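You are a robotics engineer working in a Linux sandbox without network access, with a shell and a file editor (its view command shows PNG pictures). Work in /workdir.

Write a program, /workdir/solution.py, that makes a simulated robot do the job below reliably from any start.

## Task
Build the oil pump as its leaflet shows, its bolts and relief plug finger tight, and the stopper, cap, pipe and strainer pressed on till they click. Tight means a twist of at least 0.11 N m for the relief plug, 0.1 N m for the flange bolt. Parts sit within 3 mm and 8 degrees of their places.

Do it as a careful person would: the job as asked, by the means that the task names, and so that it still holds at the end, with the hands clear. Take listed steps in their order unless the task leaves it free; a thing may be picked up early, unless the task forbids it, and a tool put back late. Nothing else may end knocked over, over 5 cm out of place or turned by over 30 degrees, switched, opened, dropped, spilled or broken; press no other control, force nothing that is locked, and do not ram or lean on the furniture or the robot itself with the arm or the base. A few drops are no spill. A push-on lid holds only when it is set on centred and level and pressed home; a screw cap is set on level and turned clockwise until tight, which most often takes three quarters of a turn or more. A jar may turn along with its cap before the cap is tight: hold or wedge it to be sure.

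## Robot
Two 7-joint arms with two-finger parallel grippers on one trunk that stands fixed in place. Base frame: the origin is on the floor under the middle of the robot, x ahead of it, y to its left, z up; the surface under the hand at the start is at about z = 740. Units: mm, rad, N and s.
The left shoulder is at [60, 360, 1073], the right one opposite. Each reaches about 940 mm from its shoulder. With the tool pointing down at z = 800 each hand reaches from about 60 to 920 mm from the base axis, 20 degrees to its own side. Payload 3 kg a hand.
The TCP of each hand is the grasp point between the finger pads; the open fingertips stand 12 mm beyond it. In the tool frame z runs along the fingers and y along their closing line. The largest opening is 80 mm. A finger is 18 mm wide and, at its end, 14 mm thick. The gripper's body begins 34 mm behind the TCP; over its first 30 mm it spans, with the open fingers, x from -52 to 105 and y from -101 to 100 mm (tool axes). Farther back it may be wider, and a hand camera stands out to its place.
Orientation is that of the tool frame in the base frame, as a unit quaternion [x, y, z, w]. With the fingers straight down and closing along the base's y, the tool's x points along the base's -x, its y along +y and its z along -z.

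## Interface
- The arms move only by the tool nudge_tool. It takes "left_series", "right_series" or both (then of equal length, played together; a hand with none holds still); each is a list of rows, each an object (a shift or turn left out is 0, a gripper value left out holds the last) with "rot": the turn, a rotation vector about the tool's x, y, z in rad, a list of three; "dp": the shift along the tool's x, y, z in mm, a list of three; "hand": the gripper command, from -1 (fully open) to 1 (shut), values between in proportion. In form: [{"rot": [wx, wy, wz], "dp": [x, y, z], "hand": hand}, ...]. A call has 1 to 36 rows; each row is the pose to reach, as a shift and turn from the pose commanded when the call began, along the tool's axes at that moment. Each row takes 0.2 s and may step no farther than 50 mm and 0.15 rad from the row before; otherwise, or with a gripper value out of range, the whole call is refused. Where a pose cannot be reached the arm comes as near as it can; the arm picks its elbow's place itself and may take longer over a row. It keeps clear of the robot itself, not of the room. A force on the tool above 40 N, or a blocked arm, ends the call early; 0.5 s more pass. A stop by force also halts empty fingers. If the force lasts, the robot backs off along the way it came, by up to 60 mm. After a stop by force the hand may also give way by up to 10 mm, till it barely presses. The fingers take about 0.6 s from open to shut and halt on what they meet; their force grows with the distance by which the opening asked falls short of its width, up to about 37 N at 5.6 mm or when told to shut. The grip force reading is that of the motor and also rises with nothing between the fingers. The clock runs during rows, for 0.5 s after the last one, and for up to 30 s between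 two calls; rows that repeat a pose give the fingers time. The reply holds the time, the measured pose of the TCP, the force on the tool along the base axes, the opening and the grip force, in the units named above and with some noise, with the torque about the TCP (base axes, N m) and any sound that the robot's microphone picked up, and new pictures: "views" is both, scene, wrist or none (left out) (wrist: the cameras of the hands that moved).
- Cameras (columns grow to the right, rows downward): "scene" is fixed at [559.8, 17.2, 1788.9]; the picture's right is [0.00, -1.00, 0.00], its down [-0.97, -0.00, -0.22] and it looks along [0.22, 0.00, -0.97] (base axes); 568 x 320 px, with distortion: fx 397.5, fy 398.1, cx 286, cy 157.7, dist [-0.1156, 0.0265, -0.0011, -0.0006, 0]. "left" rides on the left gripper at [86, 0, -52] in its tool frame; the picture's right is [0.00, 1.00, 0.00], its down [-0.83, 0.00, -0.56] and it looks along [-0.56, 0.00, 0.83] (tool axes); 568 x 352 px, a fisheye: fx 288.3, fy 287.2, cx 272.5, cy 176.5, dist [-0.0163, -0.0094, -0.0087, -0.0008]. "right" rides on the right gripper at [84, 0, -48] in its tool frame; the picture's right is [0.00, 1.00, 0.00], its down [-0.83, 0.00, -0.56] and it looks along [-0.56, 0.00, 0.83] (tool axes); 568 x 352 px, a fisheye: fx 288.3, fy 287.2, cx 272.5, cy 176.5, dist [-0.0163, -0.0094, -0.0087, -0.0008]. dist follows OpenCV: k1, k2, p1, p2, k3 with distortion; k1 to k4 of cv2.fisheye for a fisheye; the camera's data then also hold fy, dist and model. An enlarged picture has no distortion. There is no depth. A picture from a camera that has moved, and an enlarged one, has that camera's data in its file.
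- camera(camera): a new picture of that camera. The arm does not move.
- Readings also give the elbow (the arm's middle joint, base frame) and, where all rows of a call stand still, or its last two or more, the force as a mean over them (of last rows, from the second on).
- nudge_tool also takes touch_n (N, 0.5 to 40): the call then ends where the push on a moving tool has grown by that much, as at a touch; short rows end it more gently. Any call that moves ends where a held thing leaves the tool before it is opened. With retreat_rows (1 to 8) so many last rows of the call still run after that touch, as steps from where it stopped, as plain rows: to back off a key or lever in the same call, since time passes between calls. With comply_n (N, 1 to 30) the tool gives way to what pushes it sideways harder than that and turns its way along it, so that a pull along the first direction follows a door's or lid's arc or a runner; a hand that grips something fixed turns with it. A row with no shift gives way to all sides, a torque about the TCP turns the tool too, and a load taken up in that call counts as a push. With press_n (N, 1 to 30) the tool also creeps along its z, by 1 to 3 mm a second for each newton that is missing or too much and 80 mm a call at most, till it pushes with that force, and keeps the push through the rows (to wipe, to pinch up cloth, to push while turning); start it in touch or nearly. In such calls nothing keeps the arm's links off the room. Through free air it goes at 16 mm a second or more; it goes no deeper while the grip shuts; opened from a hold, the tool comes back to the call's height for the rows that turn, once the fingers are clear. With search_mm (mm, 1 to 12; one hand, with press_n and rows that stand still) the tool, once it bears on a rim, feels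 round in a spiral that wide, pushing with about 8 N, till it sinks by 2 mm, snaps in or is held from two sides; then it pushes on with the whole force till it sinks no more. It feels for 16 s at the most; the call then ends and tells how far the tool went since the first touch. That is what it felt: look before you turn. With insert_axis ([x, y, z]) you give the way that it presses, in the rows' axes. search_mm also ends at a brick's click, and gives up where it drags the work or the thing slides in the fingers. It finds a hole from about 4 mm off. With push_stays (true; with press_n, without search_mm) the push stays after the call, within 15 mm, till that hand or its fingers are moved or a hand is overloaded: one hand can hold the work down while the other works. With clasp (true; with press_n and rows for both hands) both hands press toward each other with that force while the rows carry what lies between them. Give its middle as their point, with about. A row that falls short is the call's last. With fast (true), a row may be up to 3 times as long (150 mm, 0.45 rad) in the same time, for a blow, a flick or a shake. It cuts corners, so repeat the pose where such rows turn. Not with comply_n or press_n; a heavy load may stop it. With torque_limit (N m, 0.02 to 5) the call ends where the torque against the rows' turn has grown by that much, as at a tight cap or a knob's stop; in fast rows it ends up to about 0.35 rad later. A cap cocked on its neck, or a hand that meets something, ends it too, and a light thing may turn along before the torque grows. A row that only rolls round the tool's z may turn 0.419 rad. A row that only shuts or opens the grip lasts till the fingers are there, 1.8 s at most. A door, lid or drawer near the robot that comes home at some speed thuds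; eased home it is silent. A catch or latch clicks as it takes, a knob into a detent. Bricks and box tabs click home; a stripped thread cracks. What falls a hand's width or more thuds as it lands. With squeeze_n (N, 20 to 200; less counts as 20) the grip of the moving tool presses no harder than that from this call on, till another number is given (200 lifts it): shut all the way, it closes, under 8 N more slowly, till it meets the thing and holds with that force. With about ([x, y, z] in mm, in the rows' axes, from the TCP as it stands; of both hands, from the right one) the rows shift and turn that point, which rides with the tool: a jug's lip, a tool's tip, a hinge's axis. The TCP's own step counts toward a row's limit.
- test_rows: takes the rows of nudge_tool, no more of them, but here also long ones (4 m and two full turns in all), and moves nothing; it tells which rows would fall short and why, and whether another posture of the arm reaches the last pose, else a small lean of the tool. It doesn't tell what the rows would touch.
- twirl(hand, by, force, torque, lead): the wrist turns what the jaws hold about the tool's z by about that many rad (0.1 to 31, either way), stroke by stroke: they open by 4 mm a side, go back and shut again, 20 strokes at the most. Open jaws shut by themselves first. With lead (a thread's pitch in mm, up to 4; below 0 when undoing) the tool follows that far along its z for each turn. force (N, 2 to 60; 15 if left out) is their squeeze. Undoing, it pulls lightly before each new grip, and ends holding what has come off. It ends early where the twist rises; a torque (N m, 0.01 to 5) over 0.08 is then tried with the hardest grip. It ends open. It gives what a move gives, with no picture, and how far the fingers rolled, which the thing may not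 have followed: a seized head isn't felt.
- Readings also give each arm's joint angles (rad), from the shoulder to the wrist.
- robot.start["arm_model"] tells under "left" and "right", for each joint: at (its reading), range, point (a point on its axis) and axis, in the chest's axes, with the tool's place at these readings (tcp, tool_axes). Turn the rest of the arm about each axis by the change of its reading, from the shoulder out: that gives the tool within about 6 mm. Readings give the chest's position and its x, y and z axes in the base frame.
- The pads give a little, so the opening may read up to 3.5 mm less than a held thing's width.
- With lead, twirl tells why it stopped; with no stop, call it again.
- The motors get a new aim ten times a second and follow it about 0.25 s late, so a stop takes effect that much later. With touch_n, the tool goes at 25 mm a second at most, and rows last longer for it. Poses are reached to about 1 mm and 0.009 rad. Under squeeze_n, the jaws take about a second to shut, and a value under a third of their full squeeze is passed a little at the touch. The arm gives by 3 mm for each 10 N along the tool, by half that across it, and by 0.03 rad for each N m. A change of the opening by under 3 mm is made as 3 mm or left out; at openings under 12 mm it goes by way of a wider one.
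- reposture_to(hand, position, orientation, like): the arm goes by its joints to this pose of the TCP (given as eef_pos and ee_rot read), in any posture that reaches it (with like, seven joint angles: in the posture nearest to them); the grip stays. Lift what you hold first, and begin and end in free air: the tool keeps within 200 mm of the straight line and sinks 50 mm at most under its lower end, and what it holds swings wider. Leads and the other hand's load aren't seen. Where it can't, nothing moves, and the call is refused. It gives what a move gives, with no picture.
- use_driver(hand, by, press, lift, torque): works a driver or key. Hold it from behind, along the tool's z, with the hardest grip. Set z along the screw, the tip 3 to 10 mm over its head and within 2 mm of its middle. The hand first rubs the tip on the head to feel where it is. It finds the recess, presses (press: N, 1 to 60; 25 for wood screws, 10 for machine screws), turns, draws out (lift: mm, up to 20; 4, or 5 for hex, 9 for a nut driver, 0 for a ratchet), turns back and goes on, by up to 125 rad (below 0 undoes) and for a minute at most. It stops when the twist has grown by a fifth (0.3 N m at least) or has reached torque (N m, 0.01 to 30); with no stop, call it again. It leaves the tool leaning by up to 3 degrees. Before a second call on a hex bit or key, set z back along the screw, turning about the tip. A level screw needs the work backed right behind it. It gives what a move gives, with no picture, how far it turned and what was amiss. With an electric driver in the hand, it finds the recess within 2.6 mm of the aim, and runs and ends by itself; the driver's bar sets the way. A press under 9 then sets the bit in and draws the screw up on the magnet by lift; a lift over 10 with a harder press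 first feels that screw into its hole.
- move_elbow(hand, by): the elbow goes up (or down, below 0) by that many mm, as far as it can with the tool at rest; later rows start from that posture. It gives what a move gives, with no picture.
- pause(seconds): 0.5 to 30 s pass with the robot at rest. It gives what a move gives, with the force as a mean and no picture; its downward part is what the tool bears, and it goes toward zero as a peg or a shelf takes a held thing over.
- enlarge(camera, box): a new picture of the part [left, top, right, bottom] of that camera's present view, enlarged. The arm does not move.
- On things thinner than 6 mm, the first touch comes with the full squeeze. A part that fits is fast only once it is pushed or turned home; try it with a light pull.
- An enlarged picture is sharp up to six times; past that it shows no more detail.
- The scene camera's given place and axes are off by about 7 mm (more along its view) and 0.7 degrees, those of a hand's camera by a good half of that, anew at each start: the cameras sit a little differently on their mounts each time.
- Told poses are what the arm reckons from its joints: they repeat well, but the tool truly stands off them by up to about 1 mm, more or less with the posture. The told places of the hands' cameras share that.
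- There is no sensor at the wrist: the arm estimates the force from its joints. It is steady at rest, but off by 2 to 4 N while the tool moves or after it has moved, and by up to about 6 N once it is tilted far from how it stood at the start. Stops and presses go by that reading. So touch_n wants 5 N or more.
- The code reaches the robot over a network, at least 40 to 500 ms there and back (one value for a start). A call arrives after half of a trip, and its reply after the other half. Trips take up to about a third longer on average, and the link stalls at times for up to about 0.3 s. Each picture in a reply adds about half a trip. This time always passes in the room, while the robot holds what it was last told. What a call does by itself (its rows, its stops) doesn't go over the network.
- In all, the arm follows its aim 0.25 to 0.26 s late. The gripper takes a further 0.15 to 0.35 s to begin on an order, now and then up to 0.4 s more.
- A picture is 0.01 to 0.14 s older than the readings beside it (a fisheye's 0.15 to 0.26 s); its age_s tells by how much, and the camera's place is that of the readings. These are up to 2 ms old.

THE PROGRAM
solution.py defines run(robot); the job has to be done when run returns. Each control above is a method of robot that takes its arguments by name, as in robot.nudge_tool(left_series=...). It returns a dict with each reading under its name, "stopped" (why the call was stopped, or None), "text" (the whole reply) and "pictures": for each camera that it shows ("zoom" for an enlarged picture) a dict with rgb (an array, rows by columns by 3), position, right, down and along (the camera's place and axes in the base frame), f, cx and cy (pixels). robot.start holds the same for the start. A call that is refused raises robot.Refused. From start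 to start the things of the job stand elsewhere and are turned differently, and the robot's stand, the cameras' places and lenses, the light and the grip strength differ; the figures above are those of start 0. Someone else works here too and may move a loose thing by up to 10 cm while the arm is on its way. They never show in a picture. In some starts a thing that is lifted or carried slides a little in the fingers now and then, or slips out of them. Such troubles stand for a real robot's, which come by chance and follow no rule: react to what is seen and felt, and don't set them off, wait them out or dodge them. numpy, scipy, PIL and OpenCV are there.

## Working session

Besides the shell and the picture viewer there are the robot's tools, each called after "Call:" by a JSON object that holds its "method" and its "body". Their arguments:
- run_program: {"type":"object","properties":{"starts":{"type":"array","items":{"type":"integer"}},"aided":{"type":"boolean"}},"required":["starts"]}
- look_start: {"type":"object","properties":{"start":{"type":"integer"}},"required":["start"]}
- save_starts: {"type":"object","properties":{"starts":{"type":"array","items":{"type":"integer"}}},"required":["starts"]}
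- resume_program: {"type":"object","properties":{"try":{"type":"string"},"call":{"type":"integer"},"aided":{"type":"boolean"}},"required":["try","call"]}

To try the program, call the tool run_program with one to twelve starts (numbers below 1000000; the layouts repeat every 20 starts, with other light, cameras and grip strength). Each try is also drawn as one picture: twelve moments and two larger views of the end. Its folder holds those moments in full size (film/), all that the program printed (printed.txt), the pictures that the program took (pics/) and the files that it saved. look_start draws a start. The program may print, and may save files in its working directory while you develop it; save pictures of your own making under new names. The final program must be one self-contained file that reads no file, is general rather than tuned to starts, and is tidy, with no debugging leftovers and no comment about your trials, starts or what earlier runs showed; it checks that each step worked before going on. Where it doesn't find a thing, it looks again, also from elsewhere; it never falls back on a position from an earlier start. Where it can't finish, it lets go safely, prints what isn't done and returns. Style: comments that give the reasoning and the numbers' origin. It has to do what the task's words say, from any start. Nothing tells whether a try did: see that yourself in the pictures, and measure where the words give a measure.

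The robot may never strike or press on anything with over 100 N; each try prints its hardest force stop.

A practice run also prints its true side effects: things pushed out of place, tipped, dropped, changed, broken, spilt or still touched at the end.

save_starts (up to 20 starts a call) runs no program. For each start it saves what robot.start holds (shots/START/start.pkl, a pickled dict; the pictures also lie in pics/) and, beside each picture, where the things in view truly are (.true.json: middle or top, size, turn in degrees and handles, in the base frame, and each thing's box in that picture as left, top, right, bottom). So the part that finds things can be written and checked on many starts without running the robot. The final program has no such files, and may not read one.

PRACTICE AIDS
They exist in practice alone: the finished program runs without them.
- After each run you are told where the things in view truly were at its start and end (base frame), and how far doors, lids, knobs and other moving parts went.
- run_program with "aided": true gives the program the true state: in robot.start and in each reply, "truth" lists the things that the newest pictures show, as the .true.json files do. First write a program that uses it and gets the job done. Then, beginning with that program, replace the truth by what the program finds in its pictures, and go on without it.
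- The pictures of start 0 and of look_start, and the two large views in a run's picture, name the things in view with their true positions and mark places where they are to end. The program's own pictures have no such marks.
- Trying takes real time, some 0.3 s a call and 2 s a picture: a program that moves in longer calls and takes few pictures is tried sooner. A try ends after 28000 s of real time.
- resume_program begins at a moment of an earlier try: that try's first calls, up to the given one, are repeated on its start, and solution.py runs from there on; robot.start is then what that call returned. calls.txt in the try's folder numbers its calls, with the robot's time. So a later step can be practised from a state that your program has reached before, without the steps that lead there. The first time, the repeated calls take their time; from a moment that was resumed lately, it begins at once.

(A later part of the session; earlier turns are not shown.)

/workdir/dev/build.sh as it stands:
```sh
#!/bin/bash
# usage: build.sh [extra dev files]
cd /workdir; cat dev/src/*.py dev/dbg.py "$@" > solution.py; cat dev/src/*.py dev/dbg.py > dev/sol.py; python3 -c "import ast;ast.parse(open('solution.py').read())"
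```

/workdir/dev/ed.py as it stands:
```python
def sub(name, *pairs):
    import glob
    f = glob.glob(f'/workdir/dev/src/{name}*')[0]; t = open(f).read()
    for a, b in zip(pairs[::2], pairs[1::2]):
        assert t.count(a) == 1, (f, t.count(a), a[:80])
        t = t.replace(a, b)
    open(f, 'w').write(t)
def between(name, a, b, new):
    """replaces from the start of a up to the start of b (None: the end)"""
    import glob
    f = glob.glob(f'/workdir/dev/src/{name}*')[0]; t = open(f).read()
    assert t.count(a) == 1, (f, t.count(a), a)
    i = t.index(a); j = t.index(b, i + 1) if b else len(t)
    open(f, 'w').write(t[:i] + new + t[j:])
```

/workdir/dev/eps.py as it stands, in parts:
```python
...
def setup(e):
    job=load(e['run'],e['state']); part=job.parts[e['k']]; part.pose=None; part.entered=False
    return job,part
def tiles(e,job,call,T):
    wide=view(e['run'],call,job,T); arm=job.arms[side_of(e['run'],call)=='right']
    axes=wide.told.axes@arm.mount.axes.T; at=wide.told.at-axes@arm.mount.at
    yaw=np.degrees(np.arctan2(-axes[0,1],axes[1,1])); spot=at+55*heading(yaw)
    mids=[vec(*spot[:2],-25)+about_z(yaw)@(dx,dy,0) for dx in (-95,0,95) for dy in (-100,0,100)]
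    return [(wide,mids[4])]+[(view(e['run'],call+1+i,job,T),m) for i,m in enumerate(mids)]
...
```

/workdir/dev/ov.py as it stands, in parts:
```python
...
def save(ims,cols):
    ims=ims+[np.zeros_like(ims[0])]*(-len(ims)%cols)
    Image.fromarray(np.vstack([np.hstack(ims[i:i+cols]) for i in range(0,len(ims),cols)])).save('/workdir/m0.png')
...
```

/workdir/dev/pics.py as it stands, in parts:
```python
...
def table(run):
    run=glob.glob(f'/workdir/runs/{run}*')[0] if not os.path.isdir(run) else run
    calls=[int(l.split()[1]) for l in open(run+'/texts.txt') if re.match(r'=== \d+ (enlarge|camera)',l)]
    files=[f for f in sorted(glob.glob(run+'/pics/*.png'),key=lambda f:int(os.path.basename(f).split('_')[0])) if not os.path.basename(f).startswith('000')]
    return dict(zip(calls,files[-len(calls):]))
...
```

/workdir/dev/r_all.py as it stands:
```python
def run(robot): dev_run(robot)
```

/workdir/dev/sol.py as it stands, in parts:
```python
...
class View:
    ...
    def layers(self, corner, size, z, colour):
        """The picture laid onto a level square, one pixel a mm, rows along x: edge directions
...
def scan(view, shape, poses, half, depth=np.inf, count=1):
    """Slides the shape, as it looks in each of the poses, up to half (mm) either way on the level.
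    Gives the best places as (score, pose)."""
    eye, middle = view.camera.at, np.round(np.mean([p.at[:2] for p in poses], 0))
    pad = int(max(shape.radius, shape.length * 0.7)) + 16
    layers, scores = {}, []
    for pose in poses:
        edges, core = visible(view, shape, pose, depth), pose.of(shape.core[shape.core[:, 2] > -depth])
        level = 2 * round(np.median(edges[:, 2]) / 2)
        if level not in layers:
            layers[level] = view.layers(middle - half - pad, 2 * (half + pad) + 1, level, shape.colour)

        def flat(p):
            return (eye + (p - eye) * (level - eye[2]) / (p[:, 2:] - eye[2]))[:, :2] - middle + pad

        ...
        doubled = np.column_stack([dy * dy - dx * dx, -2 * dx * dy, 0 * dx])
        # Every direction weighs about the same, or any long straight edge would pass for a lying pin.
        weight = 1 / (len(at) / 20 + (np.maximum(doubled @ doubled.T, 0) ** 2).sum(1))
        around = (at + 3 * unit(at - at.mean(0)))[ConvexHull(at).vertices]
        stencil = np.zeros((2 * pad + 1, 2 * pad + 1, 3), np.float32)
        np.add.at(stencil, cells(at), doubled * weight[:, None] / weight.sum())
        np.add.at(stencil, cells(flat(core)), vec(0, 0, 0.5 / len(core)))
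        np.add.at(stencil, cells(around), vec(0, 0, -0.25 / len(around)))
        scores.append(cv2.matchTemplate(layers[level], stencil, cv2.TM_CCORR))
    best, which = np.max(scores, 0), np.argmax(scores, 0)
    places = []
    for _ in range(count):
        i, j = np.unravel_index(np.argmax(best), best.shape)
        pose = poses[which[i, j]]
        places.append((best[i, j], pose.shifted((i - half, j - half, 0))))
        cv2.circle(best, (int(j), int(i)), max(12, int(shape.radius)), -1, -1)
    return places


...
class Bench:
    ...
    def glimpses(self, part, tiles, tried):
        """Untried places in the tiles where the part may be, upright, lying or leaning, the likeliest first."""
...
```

Call:
{"method": "run_program", "body": {"starts": [70,71,72,73,74,75,76,77,78,79,80,81], "aided": true}}

```text
start 70: the program ran to its end; ended at 1210 s after 903 calls; force stops 0; side effects: none; picture: runs/023_start70/film.png
truly, at the start (base frame, mm): long shafted gear middle [835.0, 239.0, 802.0], turned -90.0 degrees; short shafted gear middle [835.0, 317.0, 782.0], turned -90.0 degrees; dowel pin middle [775.0, 344.0, 770.0], turned -90.0 degrees; dowel pin middle [720.0, 344.0, 770.0], turned -90.0 degrees; relief plunger middle [775.0, 240.0, 771.0], turned -90.0 degrees; relief spring middle [775.0, 292.0, 771.0], turned -90.0 degrees; pump gasket middle [695.0, -168.0, 761.0], turned -90.0 degrees; pump cover middle [835.0, -168.0, 765.0], turned -90.0 degrees; shaft collar middle [850.0, -272.0, 757.0], turned -90.0 degrees; drive sprocket middle [780.0, -295.0, 757.0], turned -90.0 degrees; relief plug middle [775.0, 395.0, 770.0], turned -90.0 degrees; flange bolt middle [720.0, 240.0, 773.0], turned -90.0 degrees; flange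 bolt middle [720.0, 292.0, 773.0], turned -90.0 degrees; flange bolt middle [668.0, 240.0, 773.0], turned -90.0 degrees; flange bolt middle [668.0, 292.0, 773.0], turned -90.0 degrees; outlet stopper middle [720.0, 395.0, 768.0], turned -90.0 degrees
truly, at the end (base frame, mm): dowel pin middle [780.0, 101.0, 802.0], turned -175.0 degrees; dowel pin middle [780.0, -1.0, 803.0], turned 120.0 degrees; pump gasket middle [780.0, 50.0, 803.0], turned -90.0 degrees; pump cover middle [780.0, 50.0, 817.0], turned -90.0 degrees; shaft collar middle [780.0, 68.0, 835.0], turned -76.0 degrees; drive sprocket middle [780.0, 68.0, 845.0], turned -90.0 degrees; relief plug middle [780.0, -46.0, 832.0], turned -138.0 degrees; flange bolt middle [810.0, 98.0, 816.0], turned -30.0 degrees; flange bolt middle [720.0, 292.0, 773.0], turned -90.0 degrees; flange bolt middle [668.0, 240.0, 773.0], turned -90.0 degrees; flange bolt middle [668.0, 292.0, 773.0], turned -90.0 degrees; outlet stopper middle [818.0, 50.0, 823.0], turned -102.0 degrees; retaining cap middle [780.0, 68.0, 858.0], turned -72.0 degrees; pick-up pipe middle [742.0, 50.0, 843.0], turned -112.0 degrees; oil strainer middle [742.0, 50.0, 881.0], turned -70.0 degrees; green kit board middle [750.0, 50.0, 753.0], turned -90.0 degrees
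Trying again: the short gear slipped out of the fingers.
Trying again: the dowel 1 slipped out of the fingers.
Trying again: the dowel 1 had to be laid down for a better grip.
Trying again: the relief plunger slipped out of the fingers.
Trying again: the relief plunger had to be laid down for a better grip.
Trying again: the relief plug slipped out of the fingers.
Trying again: the flange bolt 3 slipped out of the fingers.
Trying again: the collar slipped out of the fingers.
Trying again: the pipe slipped out of the fingers.

start 71: the program ran to its end; ended at 1204 s after 476 calls; force stops 0; side effects: none; picture: runs/023_start71/film.png
truly, at the start (base frame, mm): long shafted gear middle [835.0, 239.0, 802.0], turned -90.0 degrees; short shafted gear middle [835.0, 317.0, 782.0], turned -90.0 degrees; dowel pin middle [775.0, 344.0, 770.0], turned -90.0 degrees; dowel pin middle [720.0, 344.0, 770.0], turned -90.0 degrees; relief plunger middle [775.0, 240.0, 771.0], turned -90.0 degrees; relief spring middle [775.0, 292.0, 771.0], turned -90.0 degrees; pump gasket middle [695.0, -168.0, 761.0], turned -90.0 degrees; pump cover middle [835.0, -168.0, 765.0], turned -90.0 degrees; shaft collar middle [850.0, -272.0, 757.0], turned -90.0 degrees; drive sprocket middle [780.0, -295.0, 757.0], turned -90.0 degrees; relief plug middle [775.0, 395.0, 770.0], turned -90.0 degrees; flange bolt middle [720.0, 240.0, 773.0], turned -90.0 degrees; flange bolt middle [720.0, 292.0, 773.0], turned -90.0 degrees; flange bolt middle [668.0, 240.0, 773.0], turned -90.0 degrees; flange bolt middle [668.0, 292.0, 773.0], turned -90.0 degrees; outlet stopper middle [720.0, 395.0, 768.0], turned -90.0 degrees
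truly, at the end (base frame, mm): long shafted gear middle [781.0, 83.0, 824.0], turned -121.0 degrees; short shafted gear middle [780.0, 31.0, 796.0], turned -88.0 degrees; dowel pin middle [775.0, 344.0, 770.0], turned -90.0 degrees; dowel pin middle [720.0, 344.0, 770.0], turned -90.0 degrees; relief plunger middle [775.0, 240.0, 771.0], turned -90.0 degrees; relief spring middle [775.0, 292.0, 771.0], turned -90.0 degrees; pump gasket middle [695.0, -168.0, 761.0], turned -90.0 degrees; pump cover middle [835.0, -168.0, 765.0], turned -90.0 degrees; shaft collar middle [850.0, -272.0, 757.0], turned -90.0 degrees; drive sprocket middle [780.0, -295.0, 757.0], turned -90.0 degrees; relief plug middle [775.0, 395.0, 770.0], turned -90.0 degrees; flange bolt middle [720.0, 240.0, 773.0], turned -90.0 degrees; flange bolt middle [720.0, 292.0, 773.0], turned -90.0 degrees; flange bolt middle [668.0, 240.0, 773.0], turned -90.0 degrees; flange bolt middle [668.0, 292.0, 773.0], turned -90.0 degrees; outlet stopper middle [720.0, 395.0, 768.0], turned -90.0 degrees
Trying again: the long gear slipped out of the fingers.
FAILED long gear the long gear is nowhere to be seen

start 72: the program ran to its end; ended at 1196 s after 738 calls; force stops 1, the hardest at 40 N; side effects: none; picture: runs/023_start72/film.png
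truly, at the start (base frame, mm): long shafted gear middle [835.0, 240.0, 802.0], turned -90.0 degrees; short shafted gear middle [835.0, 318.0, 782.0], turned -90.0 degrees; dowel pin middle [775.0, 344.0, 770.0], turned -90.0 degrees; dowel pin middle [720.0, 344.0, 770.0], turned -90.0 degrees; relief plunger middle [775.0, 240.0, 771.0], turned -90.0 degrees; relief spring middle [775.0, 292.0, 771.0], turned -90.0 degrees; pump gasket middle [695.0, -168.0, 761.0], turned -90.0 degrees; pump cover middle [835.0, -168.0, 765.0], turned -90.0 degrees; shaft collar middle [850.0, -272.0, 757.0], turned -90.0 degrees; drive sprocket middle [780.0, -295.0, 757.0], turned -90.0 degrees; relief plug middle [775.0, 395.0, 770.0], turned -90.0 degrees; flange bolt middle [720.0, 240.0, 773.0], turned -90.0 degrees; flange bolt middle [720.0, 292.0, 773.0], turned -90.0 degrees; flange bolt middle [668.0, 240.0, 773.0], turned -90.0 degrees; flange bolt middle [668.0, 292.0, 773.0], turned -90.0 degrees; outlet stopper middle [720.0, 395.0, 768.0], turned -90.0 degrees
truly, at the end (base frame, mm): long shafted gear middle [780.0, 67.0, 816.0], turned -86.0 degrees; short shafted gear middle [780.0, 31.0, 796.0], turned -90.0 degrees; dowel pin middle [780.0, 101.0, 802.0], turned -175.0 degrees; dowel pin middle [780.0, -1.0, 802.0], turned -142.0 degrees; pump gasket middle [780.0, 50.0, 803.0], turned -90.0 degrees; pump cover middle [948.0, -10.0, 754.0], turned -80.0 degrees; shaft collar middle [850.0, -272.0, 757.0], turned -90.0 degrees; drive sprocket middle [780.0, -295.0, 757.0], turned -90.0 degrees; relief plug middle [780.0, -46.0, 832.0], turned -177.0 degrees; flange bolt middle [720.0, 240.0, 773.0], turned -90.0 degrees; flange bolt middle [720.0,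 292.0, 773.0], turned -90.0 degrees; flange bolt middle [668.0, 240.0, 773.0], turned -90.0 degrees; flange bolt middle [668.0, 292.0, 773.0], turned -90.0 degrees; outlet stopper middle [720.0, 395.0, 768.0], turned -90.0 degrees; retaining cap middle [850.0, -326.0, 759.0], turned -90.0 degrees; pick-up pipe middle [835.0, 395.0, 791.0], turned -90.0 degrees
Trying again: the relief spring slipped out of the fingers.
Trying again: the relief plug slipped out of the fingers.
Trying again: the relief plug slipped out of the fingers.
Trying again: the relief plug slipped out of the fingers.
Trying again: the relief plug had to be laid down for a better grip.
Trying again: the gasket slipped out of the fingers.
Trying again: the gasket had to be laid down for a better grip.
Trying again: the cover slipped out of the fingers.
FAILED cover the cover is nowhere to be seen

start 73: the program ran to its end; ended at 1732 s after 989 calls; force stops 1, the hardest at 44 N; side effects: none; picture: runs/023_start73/film.png
truly, at the start (base frame, mm): long shafted gear middle [835.0, 239.0, 802.0], turned -90.0 degrees; short shafted gear middle [835.0, 317.0, 782.0], turned -90.0 degrees; dowel pin middle [775.0, 344.0, 770.0], turned -90.0 degrees; dowel pin middle [720.0, 344.0, 770.0], turned -90.0 degrees; relief plunger middle [775.0, 240.0, 771.0], turned -90.0 degrees; relief spring middle [775.0, 292.0, 771.0], turned -90.0 degrees; pump gasket middle [695.0, -168.0, 761.0], turned -90.0 degrees; pump cover middle [835.0, -168.0, 765.0], turned -90.0 degrees; shaft collar middle [850.0, -272.0, 757.0], turned -90.0 degrees; drive sprocket middle [780.0, -295.0, 757.0], turned -90.0 degrees; relief plug middle [775.0, 395.0, 770.0], turned -90.0 degrees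; flange bolt middle [720.0, 240.0, 773.0], turned -90.0 degrees; flange bolt middle [720.0, 292.0, 773.0], turned -90.0 degrees; flange bolt middle [668.0, 240.0, 773.0], turned -90.0 degrees; flange bolt middle [668.0, 292.0, 773.0], turned -90.0 degrees; outlet stopper middle [720.0, 395.0, 768.0], turned -90.0 degrees
truly, at the end (base frame, mm): dowel pin middle [780.0, -2.0, 803.0], turned -137.0 degrees; dowel pin middle [780.0, 100.0, 803.0], turned -176.0 degrees; pump gasket middle [781.0, 50.0, 803.0], turned -90.0 degrees; pump cover middle [780.0, 50.0, 817.0], turned -90.0 degrees; shaft collar middle [780.0, 68.0, 835.0], turned -69.0 degrees; drive sprocket middle [780.0, 68.0, 845.0], turned -90.0 degrees; relief plug middle [780.0, -46.0, 826.0], turned -90.0 degrees; flange bolt middle [720.0, 240.0, 773.0], turned -90.0 degrees; flange bolt middle [720.0, 292.0, 773.0], turned -90.0 degrees; flange bolt middle [668.0, 240.0, 773.0], turned -90.0 degrees; flange bolt middle [810.0, 2.0, 816.0], turned 179.0 degrees; outlet stopper middle [818.0, 50.0, 823.0], turned -99.0 degrees; retaining cap middle [780.0, 68.0, 858.0], turned -87.0 degrees; pick-up pipe middle [742.0, 50.0, 843.0], turned 23.0 degrees; oil strainer middle [742.0, 50.0, 881.0], turned -76.0 degrees; green kit board middle [750.0, 50.0, 753.0], turned -90.0 degrees
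Trying again: the relief spring slipped out of the fingers.
Trying again: the flange bolt 2 slipped out of the fingers.
Trying again: the flange bolt 2 had to be laid down for a better grip.
Trying again: the stopper slipped out of the fingers.
Trying again: the collar slipped out of the fingers.
Trying again: the sprocket slipped out of the fingers.
Trying again: the cap slipped out of the fingers.
Trying again: the pipe slipped out of the fingers.
Trying again: the strainer slipped out of the fingers.

start 74: the program ran to its end; ended at 1327 s after 717 calls; force stops 1, the hardest at 41 N; side effects: none; picture: runs/023_start74/film.png
truly, at the start (base frame, mm): long shafted gear middle [835.0, 239.0, 802.0], turned -90.0 degrees; short shafted gear middle [835.0, 317.0, 782.0], turned -90.0 degrees; dowel pin middle [775.0, 344.0, 770.0], turned -90.0 degrees; dowel pin middle [720.0, 344.0, 770.0], turned -90.0 degrees; relief plunger middle [775.0, 240.0, 771.0], turned -90.0 degrees; relief spring middle [775.0, 292.0, 771.0], turned -90.0 degrees; pump gasket middle [695.0, -168.0, 761.0], turned -90.0 degrees; pump cover middle [835.0, -168.0, 765.0], turned -90.0 degrees; shaft collar middle [850.0, -272.0, 757.0], turned -90.0 degrees; drive sprocket middle [780.0, -295.0, 757.0], turned -90.0 degrees; relief plug middle [775.0, 395.0, 770.0], turned -90.0 degrees; flange bolt middle [720.0, 240.0, 773.0], turned -90.0 degrees; flange bolt middle [720.0, 292.0, 773.0], turned -90.0 degrees; flange bolt middle [668.0, 240.0, 773.0], turned -90.0 degrees; flange bolt middle [668.0, 292.0, 773.0], turned -90.0 degrees; outlet stopper middle [720.0, 395.0, 768.0], turned -90.0 degrees
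truly, at the end (base frame, mm): long shafted gear middle [780.0, 67.0, 816.0], turned -82.0 degrees; short shafted gear middle [780.0, 31.0, 796.0], turned -96.0 degrees; dowel pin middle [780.0, 101.0, 803.0], turned -175.0 degrees; dowel pin middle [780.0, -1.0, 802.0], turned 146.0 degrees; pump gasket middle [780.0, 50.0, 803.0], turned -90.0 degrees; pump cover middle [835.0, -42.0, 800.0], turned -108.0 degrees; shaft collar middle [850.0, -272.0, 757.0], turned -90.0 degrees; drive sprocket middle [780.0, -295.0, 757.0], turned -90.0 degrees; relief plug middle [780.0, -46.0, 832.0], turned 77.0 degrees; flange bolt middle [722.0, 239.0, 773.0], turned -90.0 degrees; flange bolt middle [719.0, 290.0, 773.0], turned -90.0 degrees; flange bolt middle [668.0, 240.0, 773.0], turned -90.0 degrees; flange bolt middle [668.0, 292.0, 773.0], turned -90.0 degrees; outlet stopper middle [720.0, 395.0, 768.0], turned -90.0 degrees; retaining cap middle [850.0, -326.0, 759.0], turned -90.0 degrees; pick-up pipe middle [835.0, 395.0, 791.0], turned -90.0 degrees
Trying again: the long gear slipped out of the fingers.
Trying again: the long gear had to be laid down for a better grip.
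Trying again: the dowel 1 slipped out of the fingers.
Trying again: the relief plug slipped out of the fingers.
Trying again: the relief plug had to be laid down for a better grip.
Trying again: the cover slipped out of the fingers.
FAILED cover the cover is nowhere to be seen

start 75: the program ran to its end; ended at 1739 s after 1048 calls; force stops 0; side effects: none; picture: runs/023_start75/film.png
truly, at the start (base frame, mm): long shafted gear middle [835.0, 239.0, 802.0], turned -90.0 degrees; short shafted gear middle [835.0, 317.0, 782.0], turned -90.0 degrees; dowel pin middle [775.0, 344.0, 770.0], turned -90.0 degrees; dowel pin middle [720.0, 344.0, 770.0], turned -90.0 degrees; relief plunger middle [775.0, 240.0, 771.0], turned -90.0 degrees; relief spring middle [775.0, 292.0, 771.0], turned -90.0 degrees; pump gasket middle [695.0, -168.0, 761.0], turned -90.0 degrees; pump cover middle [835.0, -168.0, 765.0], turned -90.0 degrees; shaft collar middle [850.0, -272.0, 757.0], turned -90.0 degrees; drive sprocket middle [780.0, -295.0, 757.0], turned -90.0 degrees; relief plug middle [775.0, 395.0, 770.0], turned -90.0 degrees; flange bolt middle [720.0, 240.0, 773.0], turned -90.0 degrees; flange bolt middle [720.0, 292.0, 773.0], turned -90.0 degrees; flange bolt middle [668.0, 240.0, 773.0], turned -90.0 degrees; flange bolt middle [668.0, 292.0, 773.0], turned -90.0 degrees; outlet stopper middle [720.0, 395.0, 768.0], turned -90.0 degrees
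truly, at the end (base frame, mm): long shafted gear middle [780.0, 67.0, 816.0], turned -85.0 degrees; pump gasket middle [780.0, 50.0, 803.0], turned -90.0 degrees; pump cover middle [780.0, 50.0, 817.0], turned -90.0 degrees; shaft collar middle [780.0, 68.0, 835.0], turned -70.0 degrees; drive sprocket middle [780.0, 68.0, 845.0], turned -90.0 degrees; relief plug middle [780.0, -46.0, 832.0], turned -138.0 degrees; flange bolt middle [720.0, 240.0, 773.0], turned -90.0 degrees; flange bolt middle [718.0, 291.0, 773.0], turned -104.0 degrees; flange bolt middle [750.0, 2.0, 816.0], turned -81.0 degrees; flange bolt middle [668.0, 292.0, 773.0], turned -90.0 degrees; outlet stopper middle [818.0, 50.0, 823.0], turned 124.0 degrees; retaining cap middle [780.0, 68.0, 858.0], turned -75.0 degrees; pick-up pipe middle [742.0, 50.0, 843.0], turned -110.0 degrees; oil strainer middle [742.0, 50.0, 881.0], turned -76.0 degrees; green kit board middle [750.0, 50.0, 753.0], turned -90.0 degrees; pump body middle [780.0, 28.0, 787.0], turned -90.0 degrees
Trying again: the short gear slipped out of the fingers.
Trying again: the short gear had to be laid down for a better grip.
Trying again: the short gear had to be laid down for a better grip.
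Trying again: the long gear slipped out of the fingers.
Trying again: the dowel 2 slipped out of the fingers.
Trying again: the relief plunger slipped out of the fingers.
Trying again: the gasket slipped out of the fingers.
Trying again: the gasket had to be laid down for a better grip.
Trying again: the flange bolt 4 slipped out of the fingers.
Trying again: the stopper slipped out of the fingers.
Trying again: the stopper had to be laid down for a better grip.
Trying again: the stopper had to be laid down for a better grip.
Trying again: the sprocket slipped out of the fingers.
Trying again: the strainer slipped out of the fingers.

start 76: the program ran to its end; ended at 1475 s after 1013 calls; force stops 0; side effects: none; picture: runs/023_start76/film.png
truly, at the start (base frame, mm): long shafted gear middle [835.0, 240.0, 802.0], turned -90.0 degrees; short shafted gear middle [835.0, 318.0, 782.0], turned -90.0 degrees; dowel pin middle [775.0, 344.0, 770.0], turned -90.0 degrees; dowel pin middle [720.0, 344.0, 770.0], turned -90.0 degrees; relief plunger middle [775.0, 240.0, 771.0], turned -90.0 degrees; relief spring middle [775.0, 292.0, 771.0], turned -90.0 degrees; pump gasket middle [695.0, -168.0, 761.0], turned -90.0 degrees; pump cover middle [835.0, -168.0, 765.0], turned -90.0 degrees; shaft collar middle [850.0, -272.0, 757.0], turned -90.0 degrees; drive sprocket middle [780.0, -295.0, 757.0], turned -90.0 degrees; relief plug middle [775.0, 395.0, 770.0], turned -90.0 degrees; flange bolt middle [720.0, 240.0, 773.0], turned -90.0 degrees; flange bolt middle [720.0, 292.0, 773.0], turned -90.0 degrees; flange bolt middle [668.0, 240.0, 773.0], turned -90.0 degrees; flange bolt middle [668.0, 292.0, 773.0], turned -90.0 degrees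; outlet stopper middle [720.0, 395.0, 768.0], turned -90.0 degrees
truly, at the end (base frame, mm): short shafted gear middle [780.0, 32.0, 796.0], turned -95.0 degrees; dowel pin middle [780.0, -1.0, 803.0], turned -150.0 degrees; pump gasket middle [780.0, 50.0, 803.0], turned -90.0 degrees; pump cover middle [780.0, 50.0, 817.0], turned -90.0 degrees; shaft collar middle [780.0, 68.0, 835.0], turned -75.0 degrees; drive sprocket middle [780.0, 68.0, 845.0], turned -90.0 degrees; relief plug middle [780.0, -46.0, 832.0], turned 60.0 degrees; flange bolt middle [720.0, 238.0, 773.0], turned -74.0 degrees; flange bolt middle [750.0, 98.0, 816.0], turned -110.0 degrees; flange bolt middle [668.0, 240.0, 773.0], turned -90.0 degrees; flange bolt middle [668.0, 292.0, 773.0], turned -90.0 degrees; outlet stopper middle [818.0, 50.0, 823.0], turned -102.0 degrees; retaining cap middle [780.0, 68.0, 858.0], turned -79.0 degrees; pick-up pipe middle [742.0, 51.0, 843.0], turned -110.0 degrees; oil strainer middle [742.0, 51.0, 881.0], turned -72.0 degrees; green kit board middle [750.0, 50.0, 753.0], turned -90.0 degrees
Trying again: the relief plunger slipped out of the fingers.
Trying again: the relief spring slipped out of the fingers.
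Trying again: the relief plug slipped out of the fingers.
Trying again: the relief plug had to be laid down for a better grip.
Trying again: the relief plug had to be laid down for a better grip.
Trying again: the relief plug slipped out of the fingers.
Trying again: the relief plug had to be laid down for a better grip.
Trying again: the relief plug slipped out of the fingers.
Trying again: the cover slipped out of the fingers.
Trying again: the collar slipped out of the fingers.
Trying again: the sprocket slipped out of the fingers.
Trying again: the strainer slipped out of the fingers.

start 77: the program ran to its end; ended at 846 s after 536 calls; force stops 1, the hardest at 42 N; side effects: none; picture: runs/023_start77/film.png
truly, at the start (base frame, mm): long shafted gear middle [835.0, 239.0, 802.0], turned -90.0 degrees; short shafted gear middle [835.0, 317.0, 782.0], turned -90.0 degrees; dowel pin middle [775.0, 344.0, 770.0], turned -90.0 degrees; dowel pin middle [720.0, 344.0, 770.0], turned -90.0 degrees; relief plunger middle [775.0, 240.0, 771.0], turned -90.0 degrees; relief spring middle [775.0, 292.0, 771.0], turned -90.0 degrees; pump gasket middle [695.0, -168.0, 761.0], turned -90.0 degrees; pump cover middle [835.0, -168.0, 765.0], turned -90.0 degrees; shaft collar middle [850.0, -272.0, 757.0], turned -90.0 degrees; drive sprocket middle [780.0, -295.0, 757.0], turned -90.0 degrees; relief plug middle [775.0, 395.0, 770.0], turned -90.0 degrees; flange bolt middle [720.0, 240.0, 773.0], turned -90.0 degrees; flange bolt middle [720.0, 292.0, 773.0], turned -90.0 degrees; flange bolt middle [668.0, 240.0, 773.0], turned -90.0 degrees; flange bolt middle [668.0, 292.0, 773.0], turned -90.0 degrees; outlet stopper middle [720.0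, 395.0, 768.0], turned -90.0 degrees
truly, at the end (base frame, mm): long shafted gear middle [780.0, 67.0, 816.0], turned -85.0 degrees; short shafted gear middle [780.0, 31.0, 796.0], turned -90.0 degrees; dowel pin middle [780.0, -1.0, 803.0], turned -150.0 degrees; dowel pin middle [780.0, 100.0, 803.0], turned 180.0 degrees; pump gasket middle [771.0, 14.0, 824.0], turned -82.0 degrees; pump cover middle [835.0, -168.0, 765.0], turned -90.0 degrees; shaft collar middle [850.0, -272.0, 757.0], turned -90.0 degrees; drive sprocket middle [780.0, -295.0, 757.0], turned -90.0 degrees; relief plug middle [780.0, -46.0, 832.0], turned -138.0 degrees; flange bolt middle [720.0, 240.0, 773.0], turned -90.0 degrees; flange bolt middle [720.0, 292.0, 773.0], turned -90.0 degrees; flange bolt middle [668.0, 240.0, 773.0], turned -90.0 degrees; flange bolt middle [668.0, 292.0, 773.0], turned -90.0 degrees; outlet stopper middle [720.0, 395.0, 768.0], turned -90.0 degrees; retaining cap middle [850.0, -326.0, 759.0], turned -90.0 degrees; pick-up pipe middle [835.0, 395.0, 791.0], turned -90.0 degrees
Trying again: the long gear slipped out of the fingers.
Trying again: the gasket slipped out of the fingers.
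FAILED gasket the gasket is nowhere to be seen

start 78: the program ran to its end; ended at 1004 s after 443 calls; force stops 0; side effects: none; picture: runs/023_start78/film.png
truly, at the start (base frame, mm): long shafted gear middle [835.0, 239.0, 802.0], turned -90.0 degrees; short shafted gear middle [835.0, 317.0, 782.0], turned -90.0 degrees; dowel pin middle [775.0, 344.0, 770.0], turned -90.0 degrees; dowel pin middle [720.0, 344.0, 770.0], turned -90.0 degrees; relief plunger middle [775.0, 240.0, 771.0], turned -90.0 degrees; relief spring middle [775.0, 292.0, 771.0], turned -90.0 degrees; pump gasket middle [695.0, -168.0, 761.0], turned -90.0 degrees; pump cover middle [835.0, -168.0, 765.0], turned -90.0 degrees; shaft collar middle [850.0, -272.0, 757.0], turned -90.0 degrees; drive sprocket middle [780.0, -295.0, 757.0], turned -90.0 degrees; relief plug middle [775.0, 395.0, 770.0], turned -90.0 degrees; flange bolt middle [720.0, 240.0, 773.0], turned -90.0 degrees; flange bolt middle [720.0, 292.0, 773.0], turned -90.0 degrees; flange bolt middle [668.0, 240.0, 773.0], turned -90.0 degrees; flange bolt middle [668.0, 292.0, 773.0], turned -90.0 degrees; outlet stopper middle [720.0, 395.0, 768.0], turned -90.0 degrees
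truly, at the end (base frame, mm): long shafted gear middle [835.0, 239.0, 802.0], turned -90.0 degrees; short shafted gear middle [776.0, 61.0, 806.0], turned -125.0 degrees; dowel pin middle [775.0, 344.0, 770.0], turned -90.0 degrees; dowel pin middle [720.0, 344.0, 770.0], turned -90.0 degrees; relief plunger middle [775.0, 240.0, 771.0], turned -90.0 degrees; relief spring middle [775.0, 292.0, 771.0], turned -90.0 degrees; pump gasket middle [695.0, -168.0, 761.0], turned -90.0 degrees; pump cover middle [835.0, -168.0, 765.0], turned -90.0 degrees; shaft collar middle [850.0, -272.0, 757.0], turned -90.0 degrees; drive sprocket middle [780.0, -295.0, 757.0], turned -90.0 degrees; relief plug middle [775.0, 395.0, 770.0], turned -90.0 degrees; flange bolt middle [720.0, 240.0, 773.0], turned -90.0 degrees; flange bolt middle [720.0, 292.0, 773.0], turned -90.0 degrees; flange bolt middle [668.0, 240.0, 773.0], turned -90.0 degrees; flange bolt middle [668.0, 292.0, 773.0], turned -90.0 degrees; outlet stopper middle [720.0, 395.0, 768.0], turned -90.0 degrees
Trying again: the short gear slipped out of the fingers.
FAILED short gear the short gear is nowhere to be seen

start 79: the program ran to its end; ended at 1216 s after 888 calls; force stops 0; side effects: none; picture: runs/023_start79/film.png
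truly, at the start (base frame, mm): long shafted gear middle [835.0, 239.0, 802.0], turned -90.0 degrees; short shafted gear middle [835.0, 317.0, 782.0], turned -90.0 degrees; dowel pin middle [775.0, 344.0, 770.0], turned -90.0 degrees; dowel pin middle [720.0, 344.0, 770.0], turned -90.0 degrees; relief plunger middle [775.0, 240.0, 771.0], turned -90.0 degrees; relief spring middle [775.0, 292.0, 771.0], turned -90.0 degrees; pump gasket middle [695.0, -168.0, 761.0], turned -90.0 degrees; pump cover middle [835.0, -168.0, 765.0], turned -90.0 degrees; shaft collar middle [850.0, -272.0, 757.0], turned -90.0 degrees; drive sprocket middle [780.0, -295.0, 757.0], turned -90.0 degrees; relief plug middle [775.0, 395.0, 770.0], turned -90.0 degrees; flange bolt middle [720.0, 240.0, 773.0], turned -90.0 degrees; flange bolt middle [720.0, 292.0, 773.0], turned -90.0 degrees; flange bolt middle [668.0, 240.0, 773.0], turned -90.0 degrees; flange bolt middle [668.0, 292.0, 773.0], turned -90.0 degrees; outlet stopper middle [720.0, 395.0, 768.0], turned -90.0 degrees
truly, at the end (base frame, mm): dowel pin middle [780.0, -2.0, 803.0], turned -147.0 degrees; dowel pin middle [780.0, 101.0, 802.0], turned -175.0 degrees; pump gasket middle [780.0, 49.0, 803.0], turned -90.0 degrees; pump cover middle [780.0, 49.0, 817.0], turned -90.0 degrees; shaft collar middle [780.0, 67.0, 835.0], turned -72.0 degrees; drive sprocket middle [780.0, 67.0, 845.0], turned -131.0 degrees; relief plug middle [780.0, -47.0, 826.0], turned -105.0 degrees; flange bolt middle [720.0, 240.0, 773.0], turned -90.0 degrees; flange bolt middle [720.0, 292.0, 773.0], turned -90.0 degrees; flange bolt middle [750.0, 2.0, 816.0], turned -95.0 degrees; flange bolt middle [668.0, 292.0, 773.0], turned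 -90.0 degrees; outlet stopper middle [818.0, 49.0, 823.0], turned -91.0 degrees; retaining cap middle [780.0, 67.0, 858.0], turned -98.0 degrees; pick-up pipe middle [742.0, 49.0, 843.0], turned 30.0 degrees; oil strainer middle [742.0, 49.0, 881.0], turned -75.0 degrees; green kit board middle [750.0, 50.0, 753.0], turned -90.0 degrees
Trying again: the relief plug slipped out of the fingers.
Trying again: the flange bolt 4 slipped out of the fingers.
Trying again: the stopper slipped out of the fingers.
Trying again: the collar slipped out of the fingers.
Trying again: the sprocket slipped out of the fingers.
Trying again: the cap slipped out of the fingers.
Trying again: the pipe slipped out of the fingers.
Trying again: the strainer slipped out of the fingers.

start 80: the program did not end by itself; ended at 839 s after 469 calls; force stops 0; side effects: none; picture: runs/023_start80/film.png
truly, at the start (base frame, mm): long shafted gear middle [835.0, 239.0, 802.0], turned -90.0 degrees; short shafted gear middle [835.0, 317.0, 782.0], turned -90.0 degrees; dowel pin middle [775.0, 344.0, 770.0], turned -90.0 degrees; dowel pin middle [720.0, 344.0, 770.0], turned -90.0 degrees; relief plunger middle [775.0, 240.0, 771.0], turned -90.0 degrees; relief spring middle [775.0, 292.0, 771.0], turned -90.0 degrees; pump gasket middle [695.0, -168.0, 761.0], turned -90.0 degrees; pump cover middle [835.0, -168.0, 765.0], turned -90.0 degrees; shaft collar middle [850.0, -272.0, 757.0], turned -90.0 degrees; drive sprocket middle [780.0, -295.0, 757.0], turned -90.0 degrees; relief plug middle [775.0, 395.0, 770.0], turned -90.0 degrees; flange bolt middle [720.0, 240.0, 773.0], turned -90.0 degrees; flange bolt middle [720.0, 292.0, 773.0], turned -90.0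 degrees; flange bolt middle [668.0, 240.0, 773.0], turned -90.0 degrees; flange bolt middle [668.0, 292.0, 773.0], turned -90.0 degrees; outlet stopper middle [720.0, 395.0, 768.0], turned -90.0 degrees
truly, at the end (base frame, mm): long shafted gear middle [780.0, 67.0, 816.0], turned -83.0 degrees; short shafted gear middle [780.0, 31.0, 796.0], turned -132.0 degrees; dowel pin middle [780.0, 101.0, 803.0], turned -176.0 degrees; dowel pin middle [780.0, -1.0, 803.0], turned -136.0 degrees; relief spring middle [780.0, -47.0, 803.0], turned -110.0 degrees; pump gasket middle [780.0, 50.0, 803.0], turned -90.0 degrees; pump cover middle [835.0, -169.0, 765.0], turned -90.0 degrees; shaft collar middle [850.0, -272.0, 757.0], turned -90.0 degrees; drive sprocket middle [780.0, -295.0, 757.0], turned -90.0 degrees; relief plug middle [780.0, -46.0, 832.0], turned -138.0 degrees; flange bolt middle [720.0, 240.0, 773.0], turned -90.0 degrees; flange bolt middle [720.0, 292.0, 773.0], turned -90.0 degrees; flange bolt middle [668.0, 240.0, 773.0], turned -90.0 degrees; flange bolt middle [668.0, 292.0, 773.0], turned -90.0 degrees; outlet stopper middle [720.0, 395.0, 768.0], turned -90.0 degrees; retaining cap middle [850.0, -326.0, 759.0], turned -90.0 degrees
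Trying again: the short gear slipped out of the fingers.
Trying again: the relief spring slipped out of the fingers.
Trying again: the gasket slipped out of the fingers.
Trying again: the cover slipped out of the fingers.

start 81: the program did not end by itself; ended at 1051 s after 626 calls; force stops 0; side effects: none; picture: runs/023_start81/film.png
truly, at the start (base frame, mm): long shafted gear middle [835.0, 240.0, 802.0], turned -90.0 degrees; short shafted gear middle [835.0, 318.0, 782.0], turned -90.0 degrees; dowel pin middle [775.0, 344.0, 770.0], turned -90.0 degrees; dowel pin middle [720.0, 344.0, 770.0], turned -90.0 degrees; relief plunger middle [775.0, 240.0, 771.0], turned -90.0 degrees; relief spring middle [775.0, 292.0, 771.0], turned -90.0 degrees; pump gasket middle [695.0, -168.0, 761.0], turned -90.0 degrees; pump cover middle [835.0, -168.0, 765.0], turned -90.0 degrees; shaft collar middle [850.0, -272.0, 757.0], turned -90.0 degrees; drive sprocket middle [780.0, -295.0, 757.0], turned -90.0 degrees; relief plug middle [775.0, 395.0, 770.0], turned -90.0 degrees; flange bolt middle [720.0, 240.0, 773.0], turned -90.0 degrees; flange bolt middle [720.0, 292.0, 773.0], turned -90.0 degrees; flange bolt middle [668.0, 240.0, 773.0], turned -90.0 degrees; flange bolt middle [668.0, 292.0, 773.0], turned -90.0 degrees; outlet stopper middle [720.0, 395.0, 768.0], turned -90.0 degrees
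truly, at the end (base frame, mm): long shafted gear middle [780.0, 68.0, 816.0], turned -89.0 degrees; short shafted gear middle [780.0, 32.0, 796.0], turned -90.0 degrees; dowel pin middle [780.0, -1.0, 803.0], turned -135.0 degrees; dowel pin middle [781.0, 101.0, 803.0], turned 120.0 degrees; relief plunger middle [780.0, -46.0, 781.0], turned -105.0 degrees; relief spring middle [780.0, -46.0, 803.0], turned -110.0 degrees; pump gasket middle [781.0, 50.0, 803.0], turned -90.0 degrees; pump cover middle [825.0, -131.0, 770.0], turned -90.0 degrees; shaft collar middle [850.0, -272.0, 757.0], turned -90.0 degrees; drive sprocket middle [780.0, -295.0, 757.0], turned -90.0 degrees; relief plug middle [780.0, -46.0, 832.0], turned -138.0 degrees; flange bolt middle [720.0, 240.0, 773.0], turned -90.0 degrees; flange bolt middle [720.0, 292.0, 773.0], turned -90.0 degrees; flange bolt middle [668.0, 240.0, 773.0], turned -90.0 degrees; flange bolt middle [668.0, 292.0, 773.0], turned -90.0 degrees; outlet stopper middle [720.0, 395.0, 768.0], turned -90.0 degrees
Trying again: the dowel 1 slipped out of the fingers.
Trying again: the dowel 2 slipped out of the fingers.
Trying again: the dowel 2 has been moved.
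Trying again: the dowel 2 has been moved.
Trying again: the relief plunger slipped out of the fingers.
Trying again: the cover slipped out of the fingers.
```

```bash
cd /workdir; for s in 80 81; do tail -8 runs/023_start$s/out.txt | cut -c1-220; tail -3 runs/023_start$s/calls.txt | cut -c1-200; tail -5 runs/023_start$s/printed.txt; done; for s in 70 71 72 73 74 75 76 77 78 79; do tail -1 runs/023_start$s/out.txt; done; ls -la --time-style=full-iso runs/023_start8[01]/out.txt runs/023_start7[05]/out.txt runs/023_start80/film.png
```

```text
[443 1824s]   glance 0.62 [0.9 0.5 0. ]
[446 1830s]   glance 0.51 [1.7 0.5 0. ]
[446 1830s]   both 0.66 [0.6 0.5 0.5] 0.78 T[ 0.3  0.2 -0.5] 0 -90.0
[447 1833s]   lower 8 False [-0.1 -0.1 -0.1] [ 0.1 -2.  -0.7] 69.1
[448 1848s]   grip [-0.1 -0.2 -0.1] 59.5 [ 0.4 -2.7 -0.6]
[452 1874s] INJECT cover 1 16 [  50.7 -203.2   46. ]
[454 1878s] LOST the cover slipped out of the fingers [  50.6 -203.4   69.5]
[457 1887s]   pump 0.64 [ 0.3 -0.   2.2] 0.15
467 837.4 s enlarge
468 838.0 s enlarge
469 838.7 s enlarge
Trying again: the short gear slipped out of the fingers.
Trying again: the relief spring slipped out of the fingers.
Trying again: the gasket slipped out of the fingers.
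Trying again: the cover slipped out of the fingers.
[600 2194s]   glance 0.83 [0.6 0.1 0. ]
[603 2199s]   glance 0.62 [2.  0.3 0. ]
[603 2199s]   both 0.71 [0.4 0.  0.6] 0.44 T[ 0.2  0.2 -1.1] 0 -90.0
[604 2202s]   lower 8 False [0.2 0.2 0.6] [-0.6  1.1  1.5] 68.8
[605 2225s]   grip [-0.   0.   0.2] 59.5 [-0.7  0.4  1.6]
[609 2249s] INJECT cover 4 16 [  37.  -153.1   77.8]
[611 2253s] LOST the cover slipped out of the fingers [  37.1 -152.1   99.7]
[614 2262s]   pump 0.82 [ 0.6 -0.1  2.2] -0.23
624 1049.2 s enlarge
625 1049.8 s enlarge
626 1050.3 s enlarge
Trying again: the dowel 2 slipped out of the fingers.
Trying again: the dowel 2 has been moved.
Trying again: the dowel 2 has been moved.
Trying again: the relief plunger slipped out of the fingers.
Trying again: the cover slipped out of the fingers.
[901 4173s] END
[474 3830s] END
[736 3033s] END
[987 5452s] END
[715 3545s] END
[1046 5649s] END
[1011 4996s] END
[534 2411s] END
[441 2554s] END
[886 4261s] END
-rw-r--r-- 1 agent agent   24188 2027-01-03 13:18:36.413143200 +0000 runs/023_start70/out.txt
-rw-r--r-- 1 agent agent   26753 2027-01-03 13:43:13.160250161 +0000 runs/023_start75/out.txt
-rw-r--r-- 1 agent agent 1649430 1970-01-01 00:00:00.000000000 +0000 runs/023_start80/film.png
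-rw-r--r-- 1 agent agent   12537 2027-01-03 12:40:52.523338392 +0000 runs/023_start80/out.txt
-rw-r--r-- 1 agent agent   14836 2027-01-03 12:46:22.831323559 +0000 runs/023_start81/out.txt
```

```bash
cd /workdir && cat > /tmp/t.py <<'EOF'
import sys,time,resource; sys.path.insert(0,'/workdir/dev')
from eps import *
run,call=sys.argv[1],int(sys.argv[2])
e=dict(run=run,state='8',k=8); job,part=setup(e); T=table(run)
tl=tiles(e,job,call,T); t=time.time()
g=job.glimpses(part,tl,[])
print([(round(s,2),p.at,round(p.lean)) for s,p,_ in g],time.time()-t,resource.getrusage(0).ru_maxrss/1e3)
EOF
(ulimit -v 6000000; python3 /tmp/t.py 023_start80 460; python3 /tmp/t.py 023_start81 617) 2>&1 | tail -30; free -m; nproc; ls runs/023_start80; cat runs/023_start80/printed.txt; dmesg 2>/dev/null | tail -5
```

```text
[(np.float64(0.59), array([  55.1, -219.8,  -23.5]), 0)] 31.322082042694092 1634.524
[(np.float64(0.79), array([  45.3, -182.6,  -19.5]), 5)] 30.927354097366333 1634.572
               total        used        free      shared  buff/cache   available
Mem:            3984         510        3144          13         570        3474
Swap:              0           0           0
2
calls.txt
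film
film.png
out.txt
pics
printed.txt
solution.py
state_0.pkl
state_1.pkl
state_2.pkl
state_3.pkl
state_4.pkl
state_5.pkl
state_6.pkl
state_7.pkl
state_8.pkl
texts.txt
Trying again: the short gear slipped out of the fingers.
Trying again: the relief spring slipped out of the fingers.
Trying again: the gasket slipped out of the fingers.
Trying again: the cover slipped out of the fingers.
```

```bash
cd /workdir && cat > /tmp/e5.py <<'EOF'
import sys; sys.path.insert(0,'/workdir/dev')
from ed import *
sub('c_','''    layers, scores = {}, []
    for pose in poses:''','''    layers, best, which = {}, np.full((2 * half + 1,) * 2, -1, np.float32), 0
    for k, pose in enumerate(poses):''',
'''        scores.append(cv2.matchTemplate(layers[level], stencil, cv2.TM_CCORR))
    best, which = np.max(scores, 0), np.argmax(scores, 0)
''','''        score = cv2.matchTemplate(layers[level], stencil, cv2.TM_CCORR)
        best, which = np.maximum(best, score), np.where(score > best, k, which)
''')
EOF
python3 /tmp/e5.py; dev/build.sh dev/r_all.py; python3 /tmp/t.py 023_start80 460; for s in 71 78 72 74 77; do echo == $s; awk '/INJECT/{buf=""} {buf=buf"\n"$0} END{print buf}' runs/023_start$s/out.txt | cut -c1-200 | head -8; done
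```

```text
[(np.float64(0.59), array([  55.1, -219.8,  -23.5]), 0)] 32.60689830780029 249.0
== 71

[115 377s] INJECT long gear 11 12 [ 0.2 17.6 99.3]
[117 380s] LOST the long gear slipped out of the fingers [ -0.1  17.7 133.8]
[120 385s]   pump 0.82 [0.1 0.2 0. ] 0.01
[123 391s]   gauge long gear 0.07 0.06 64.29 15.04 0.0 T[ 1.  15.3  3.8] 43 -121.0
[141 697s]   examined 0.39 [ 96.4 -11.1  46.9] 66.45 0.23 [100.8 -19.4  35.5] 70.06 -11.88 True T[-57.6  43.8   2.4] 43 -121.0
[147 732s]   examined 0.35 [15.   7.5 32.9] 61.19 0.28 [14.7  6.8 30.9] 60.0 -90.03 True T[-13.7 -13.1  14.2] 43 -121.0
[153 760s]   examined 0.34 [-15.3   7.5  32.9] 62.66 0.32 [-15.6   4.8  27.4] 59.74 -89.99 True T[ 16.7 -11.   17.9] 43 -121.0
== 78

[94 290s] INJECT short gear 14 20 [ 3.1  3.  53.9]
[96 292s] LOST the short gear slipped out of the fingers [ 3.7  3.4 83.9]
[99 297s]   pump 0.89 [-0.1  0.1  0. ] 0.0
[102 302s]   gauge short gear 0.13 0.2 18.12 3.94 0.0 T[-3.6 29.3 12.3] 82 -125.0
[122 526s]   examined 0.43 [ 11.8 -94.2  37.8] 38.44 0.3 [ 48.6 -53.4  36.9] 37.53 -0.13 True T[-36.4  64.7 -11.8] 82 -125.0
[130 558s]   examined 0.42 [  59.7 -148.9   -4.2] 37.93 0.12 [  70.5 -164.7  -31.1] 90.0 4.36 True T[-48.2 178.   35.7] 82 -125.0
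[138 590s]   examined 0.26 [ 4.1 51.4 41.8] 31.09 0.3 [-18.   -9.3   7.8] 90.0 -122.43 True T[ 0.5 -1.2 -3.2] 82 -125.0
== 72

[576 1932s] INJECT cover 10 16 [  5.5 -21.3  97. ]
[578 1938s] LOST the cover slipped out of the fingers [  5.3 -21.9 118.7]
[581 1944s]   pump 0.82 [-0.1 -0.2  2.2] 0.16
[584 1950s]   gauge cover 0.11 0.11 26.69 -0.5 0.0 T[168.1 -59.9 -61. ] 176 -80.0
[605 2165s]   examined 0.24 [-29.4  61.8  87.6] 10.74 0.11 [-31.   98.7  64.2] 11.91 -138.44 True T[ 197.4 -160.4  -98.8] 176 -80.0
[652 2533s]   examined 0.2 [  79.2 -134.1   52.7] 3.49 0.1 [  84.6 -131.8   47. ] 4.83 -140.3 True T[ 82.4  71.  -81.4] 176 -80.0
[710 2917s]   examined 0.29 [  74.2 -178.2   46.3] 8.15 0.09 [  79.2 -169.2   42.7] 10.52 109.62 True T[ 87.8 111.4 -77.3] 176 -80.0
== 74

[554 2556s] INJECT cover 8 16 [ 15.7 -66.1  98.1]
[556 2560s] LOST the cover slipped out of the fingers [ 15.9 -65.9 119.9]
[559 2566s]   pump 0.74 [-0.2 -0.2  2.2] -0.11
[591 2771s]   examined 0.22 [ 52.7   8.7 -10.5] 6.78 0.11 [41.2  2.1  1.8] 8.67 -60.33 True T[ 14.6 -95.9   8.9] 51 -108.0
[625 2978s]   examined 0.27 [-35.4 -13.1  28.2] 7.02 0.1 [-32.6  -2.4  19.2] 3.75 -127.97 True T[ 86.9 -90.   -8.4] 51 -108.0
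[657 3164s]   examined 0.23 [-50.1  48.8  79.5] 6.39 0.13 [-48.8  63.4  92.2] 8.27 -109.71 True T[ 103.4 -156.8  -81.5] 51 -108.0
[715 3545s]   examined 0.24 [-46.8 192.1  82. ] 2.52 0.08 [-45.4 211.3  90.6] 1.79 62.79 True T[ 101.4 -302.7  -79.7] 51 -108.0
== 77

[365 1582s] INJECT gasket 13 17 [-31.8  -1.5  79.3]
[367 1586s] LOST the gasket slipped out of the fingers [ 0.2 -0.8 96.2]
[370 1593s]   pump 0.11 [-28.9  98.9   0. ] -0.69
[373 1599s]   gauge gasket 0.27 0.3 -0.2 -0.96 1.01 T[-10.  -35.6  22.6] 38 -82.0
[396 1693s]   examined 0.22 [-11.5 -36.6  35. ] 4.34 0.1 [-11.9 -37.9  34.4] 8.56 -97.32 True T[  2.   2. -12.] 38 -82.0
[446 1904s]   examined 0.2 [-71.4 -67.   39.4] 3.94 0.07 [-72.7 -56.8  26.9] 10.66 -146.64 True T[62.8 20.8 -4.5] 38 -82.0
[468 1992s]   examined 0.25 [ 60.6 -33.4 -31.6] 3.9 0.05 [ 73.  -40.8 -42.9] 1.27 -16.84 True T[-82.8   5.4  65.3] 38 -82.0
```

```bash
cd /workdir && python3 - <<'EOF'
import sys; sys.path.insert(0,'/workdir/dev')
from pics import table
from PIL import Image, ImageDraw
sel=[('023_start71',120),('023_start71',123),('023_start78',99),('023_start78',138),('023_start74',559),('023_start77',370),('023_start77',373),('023_start72',581)]
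W=Image.new('RGB',(4*400,2*400))
for k,(r,c) in enumerate(sel):
    T=table(r); i=Image.open(T[max(x for x in T if x<=c)]).convert('RGB'); i.thumbnail((400,400)); ImageDraw.Draw(i).text((3,3),f'{r} {c}',fill=(255,0,255)); W.paste(i,(400*(k%4),400*(k//4)))
W.save('m0.png')
EOF
```

```text
(no output)
```

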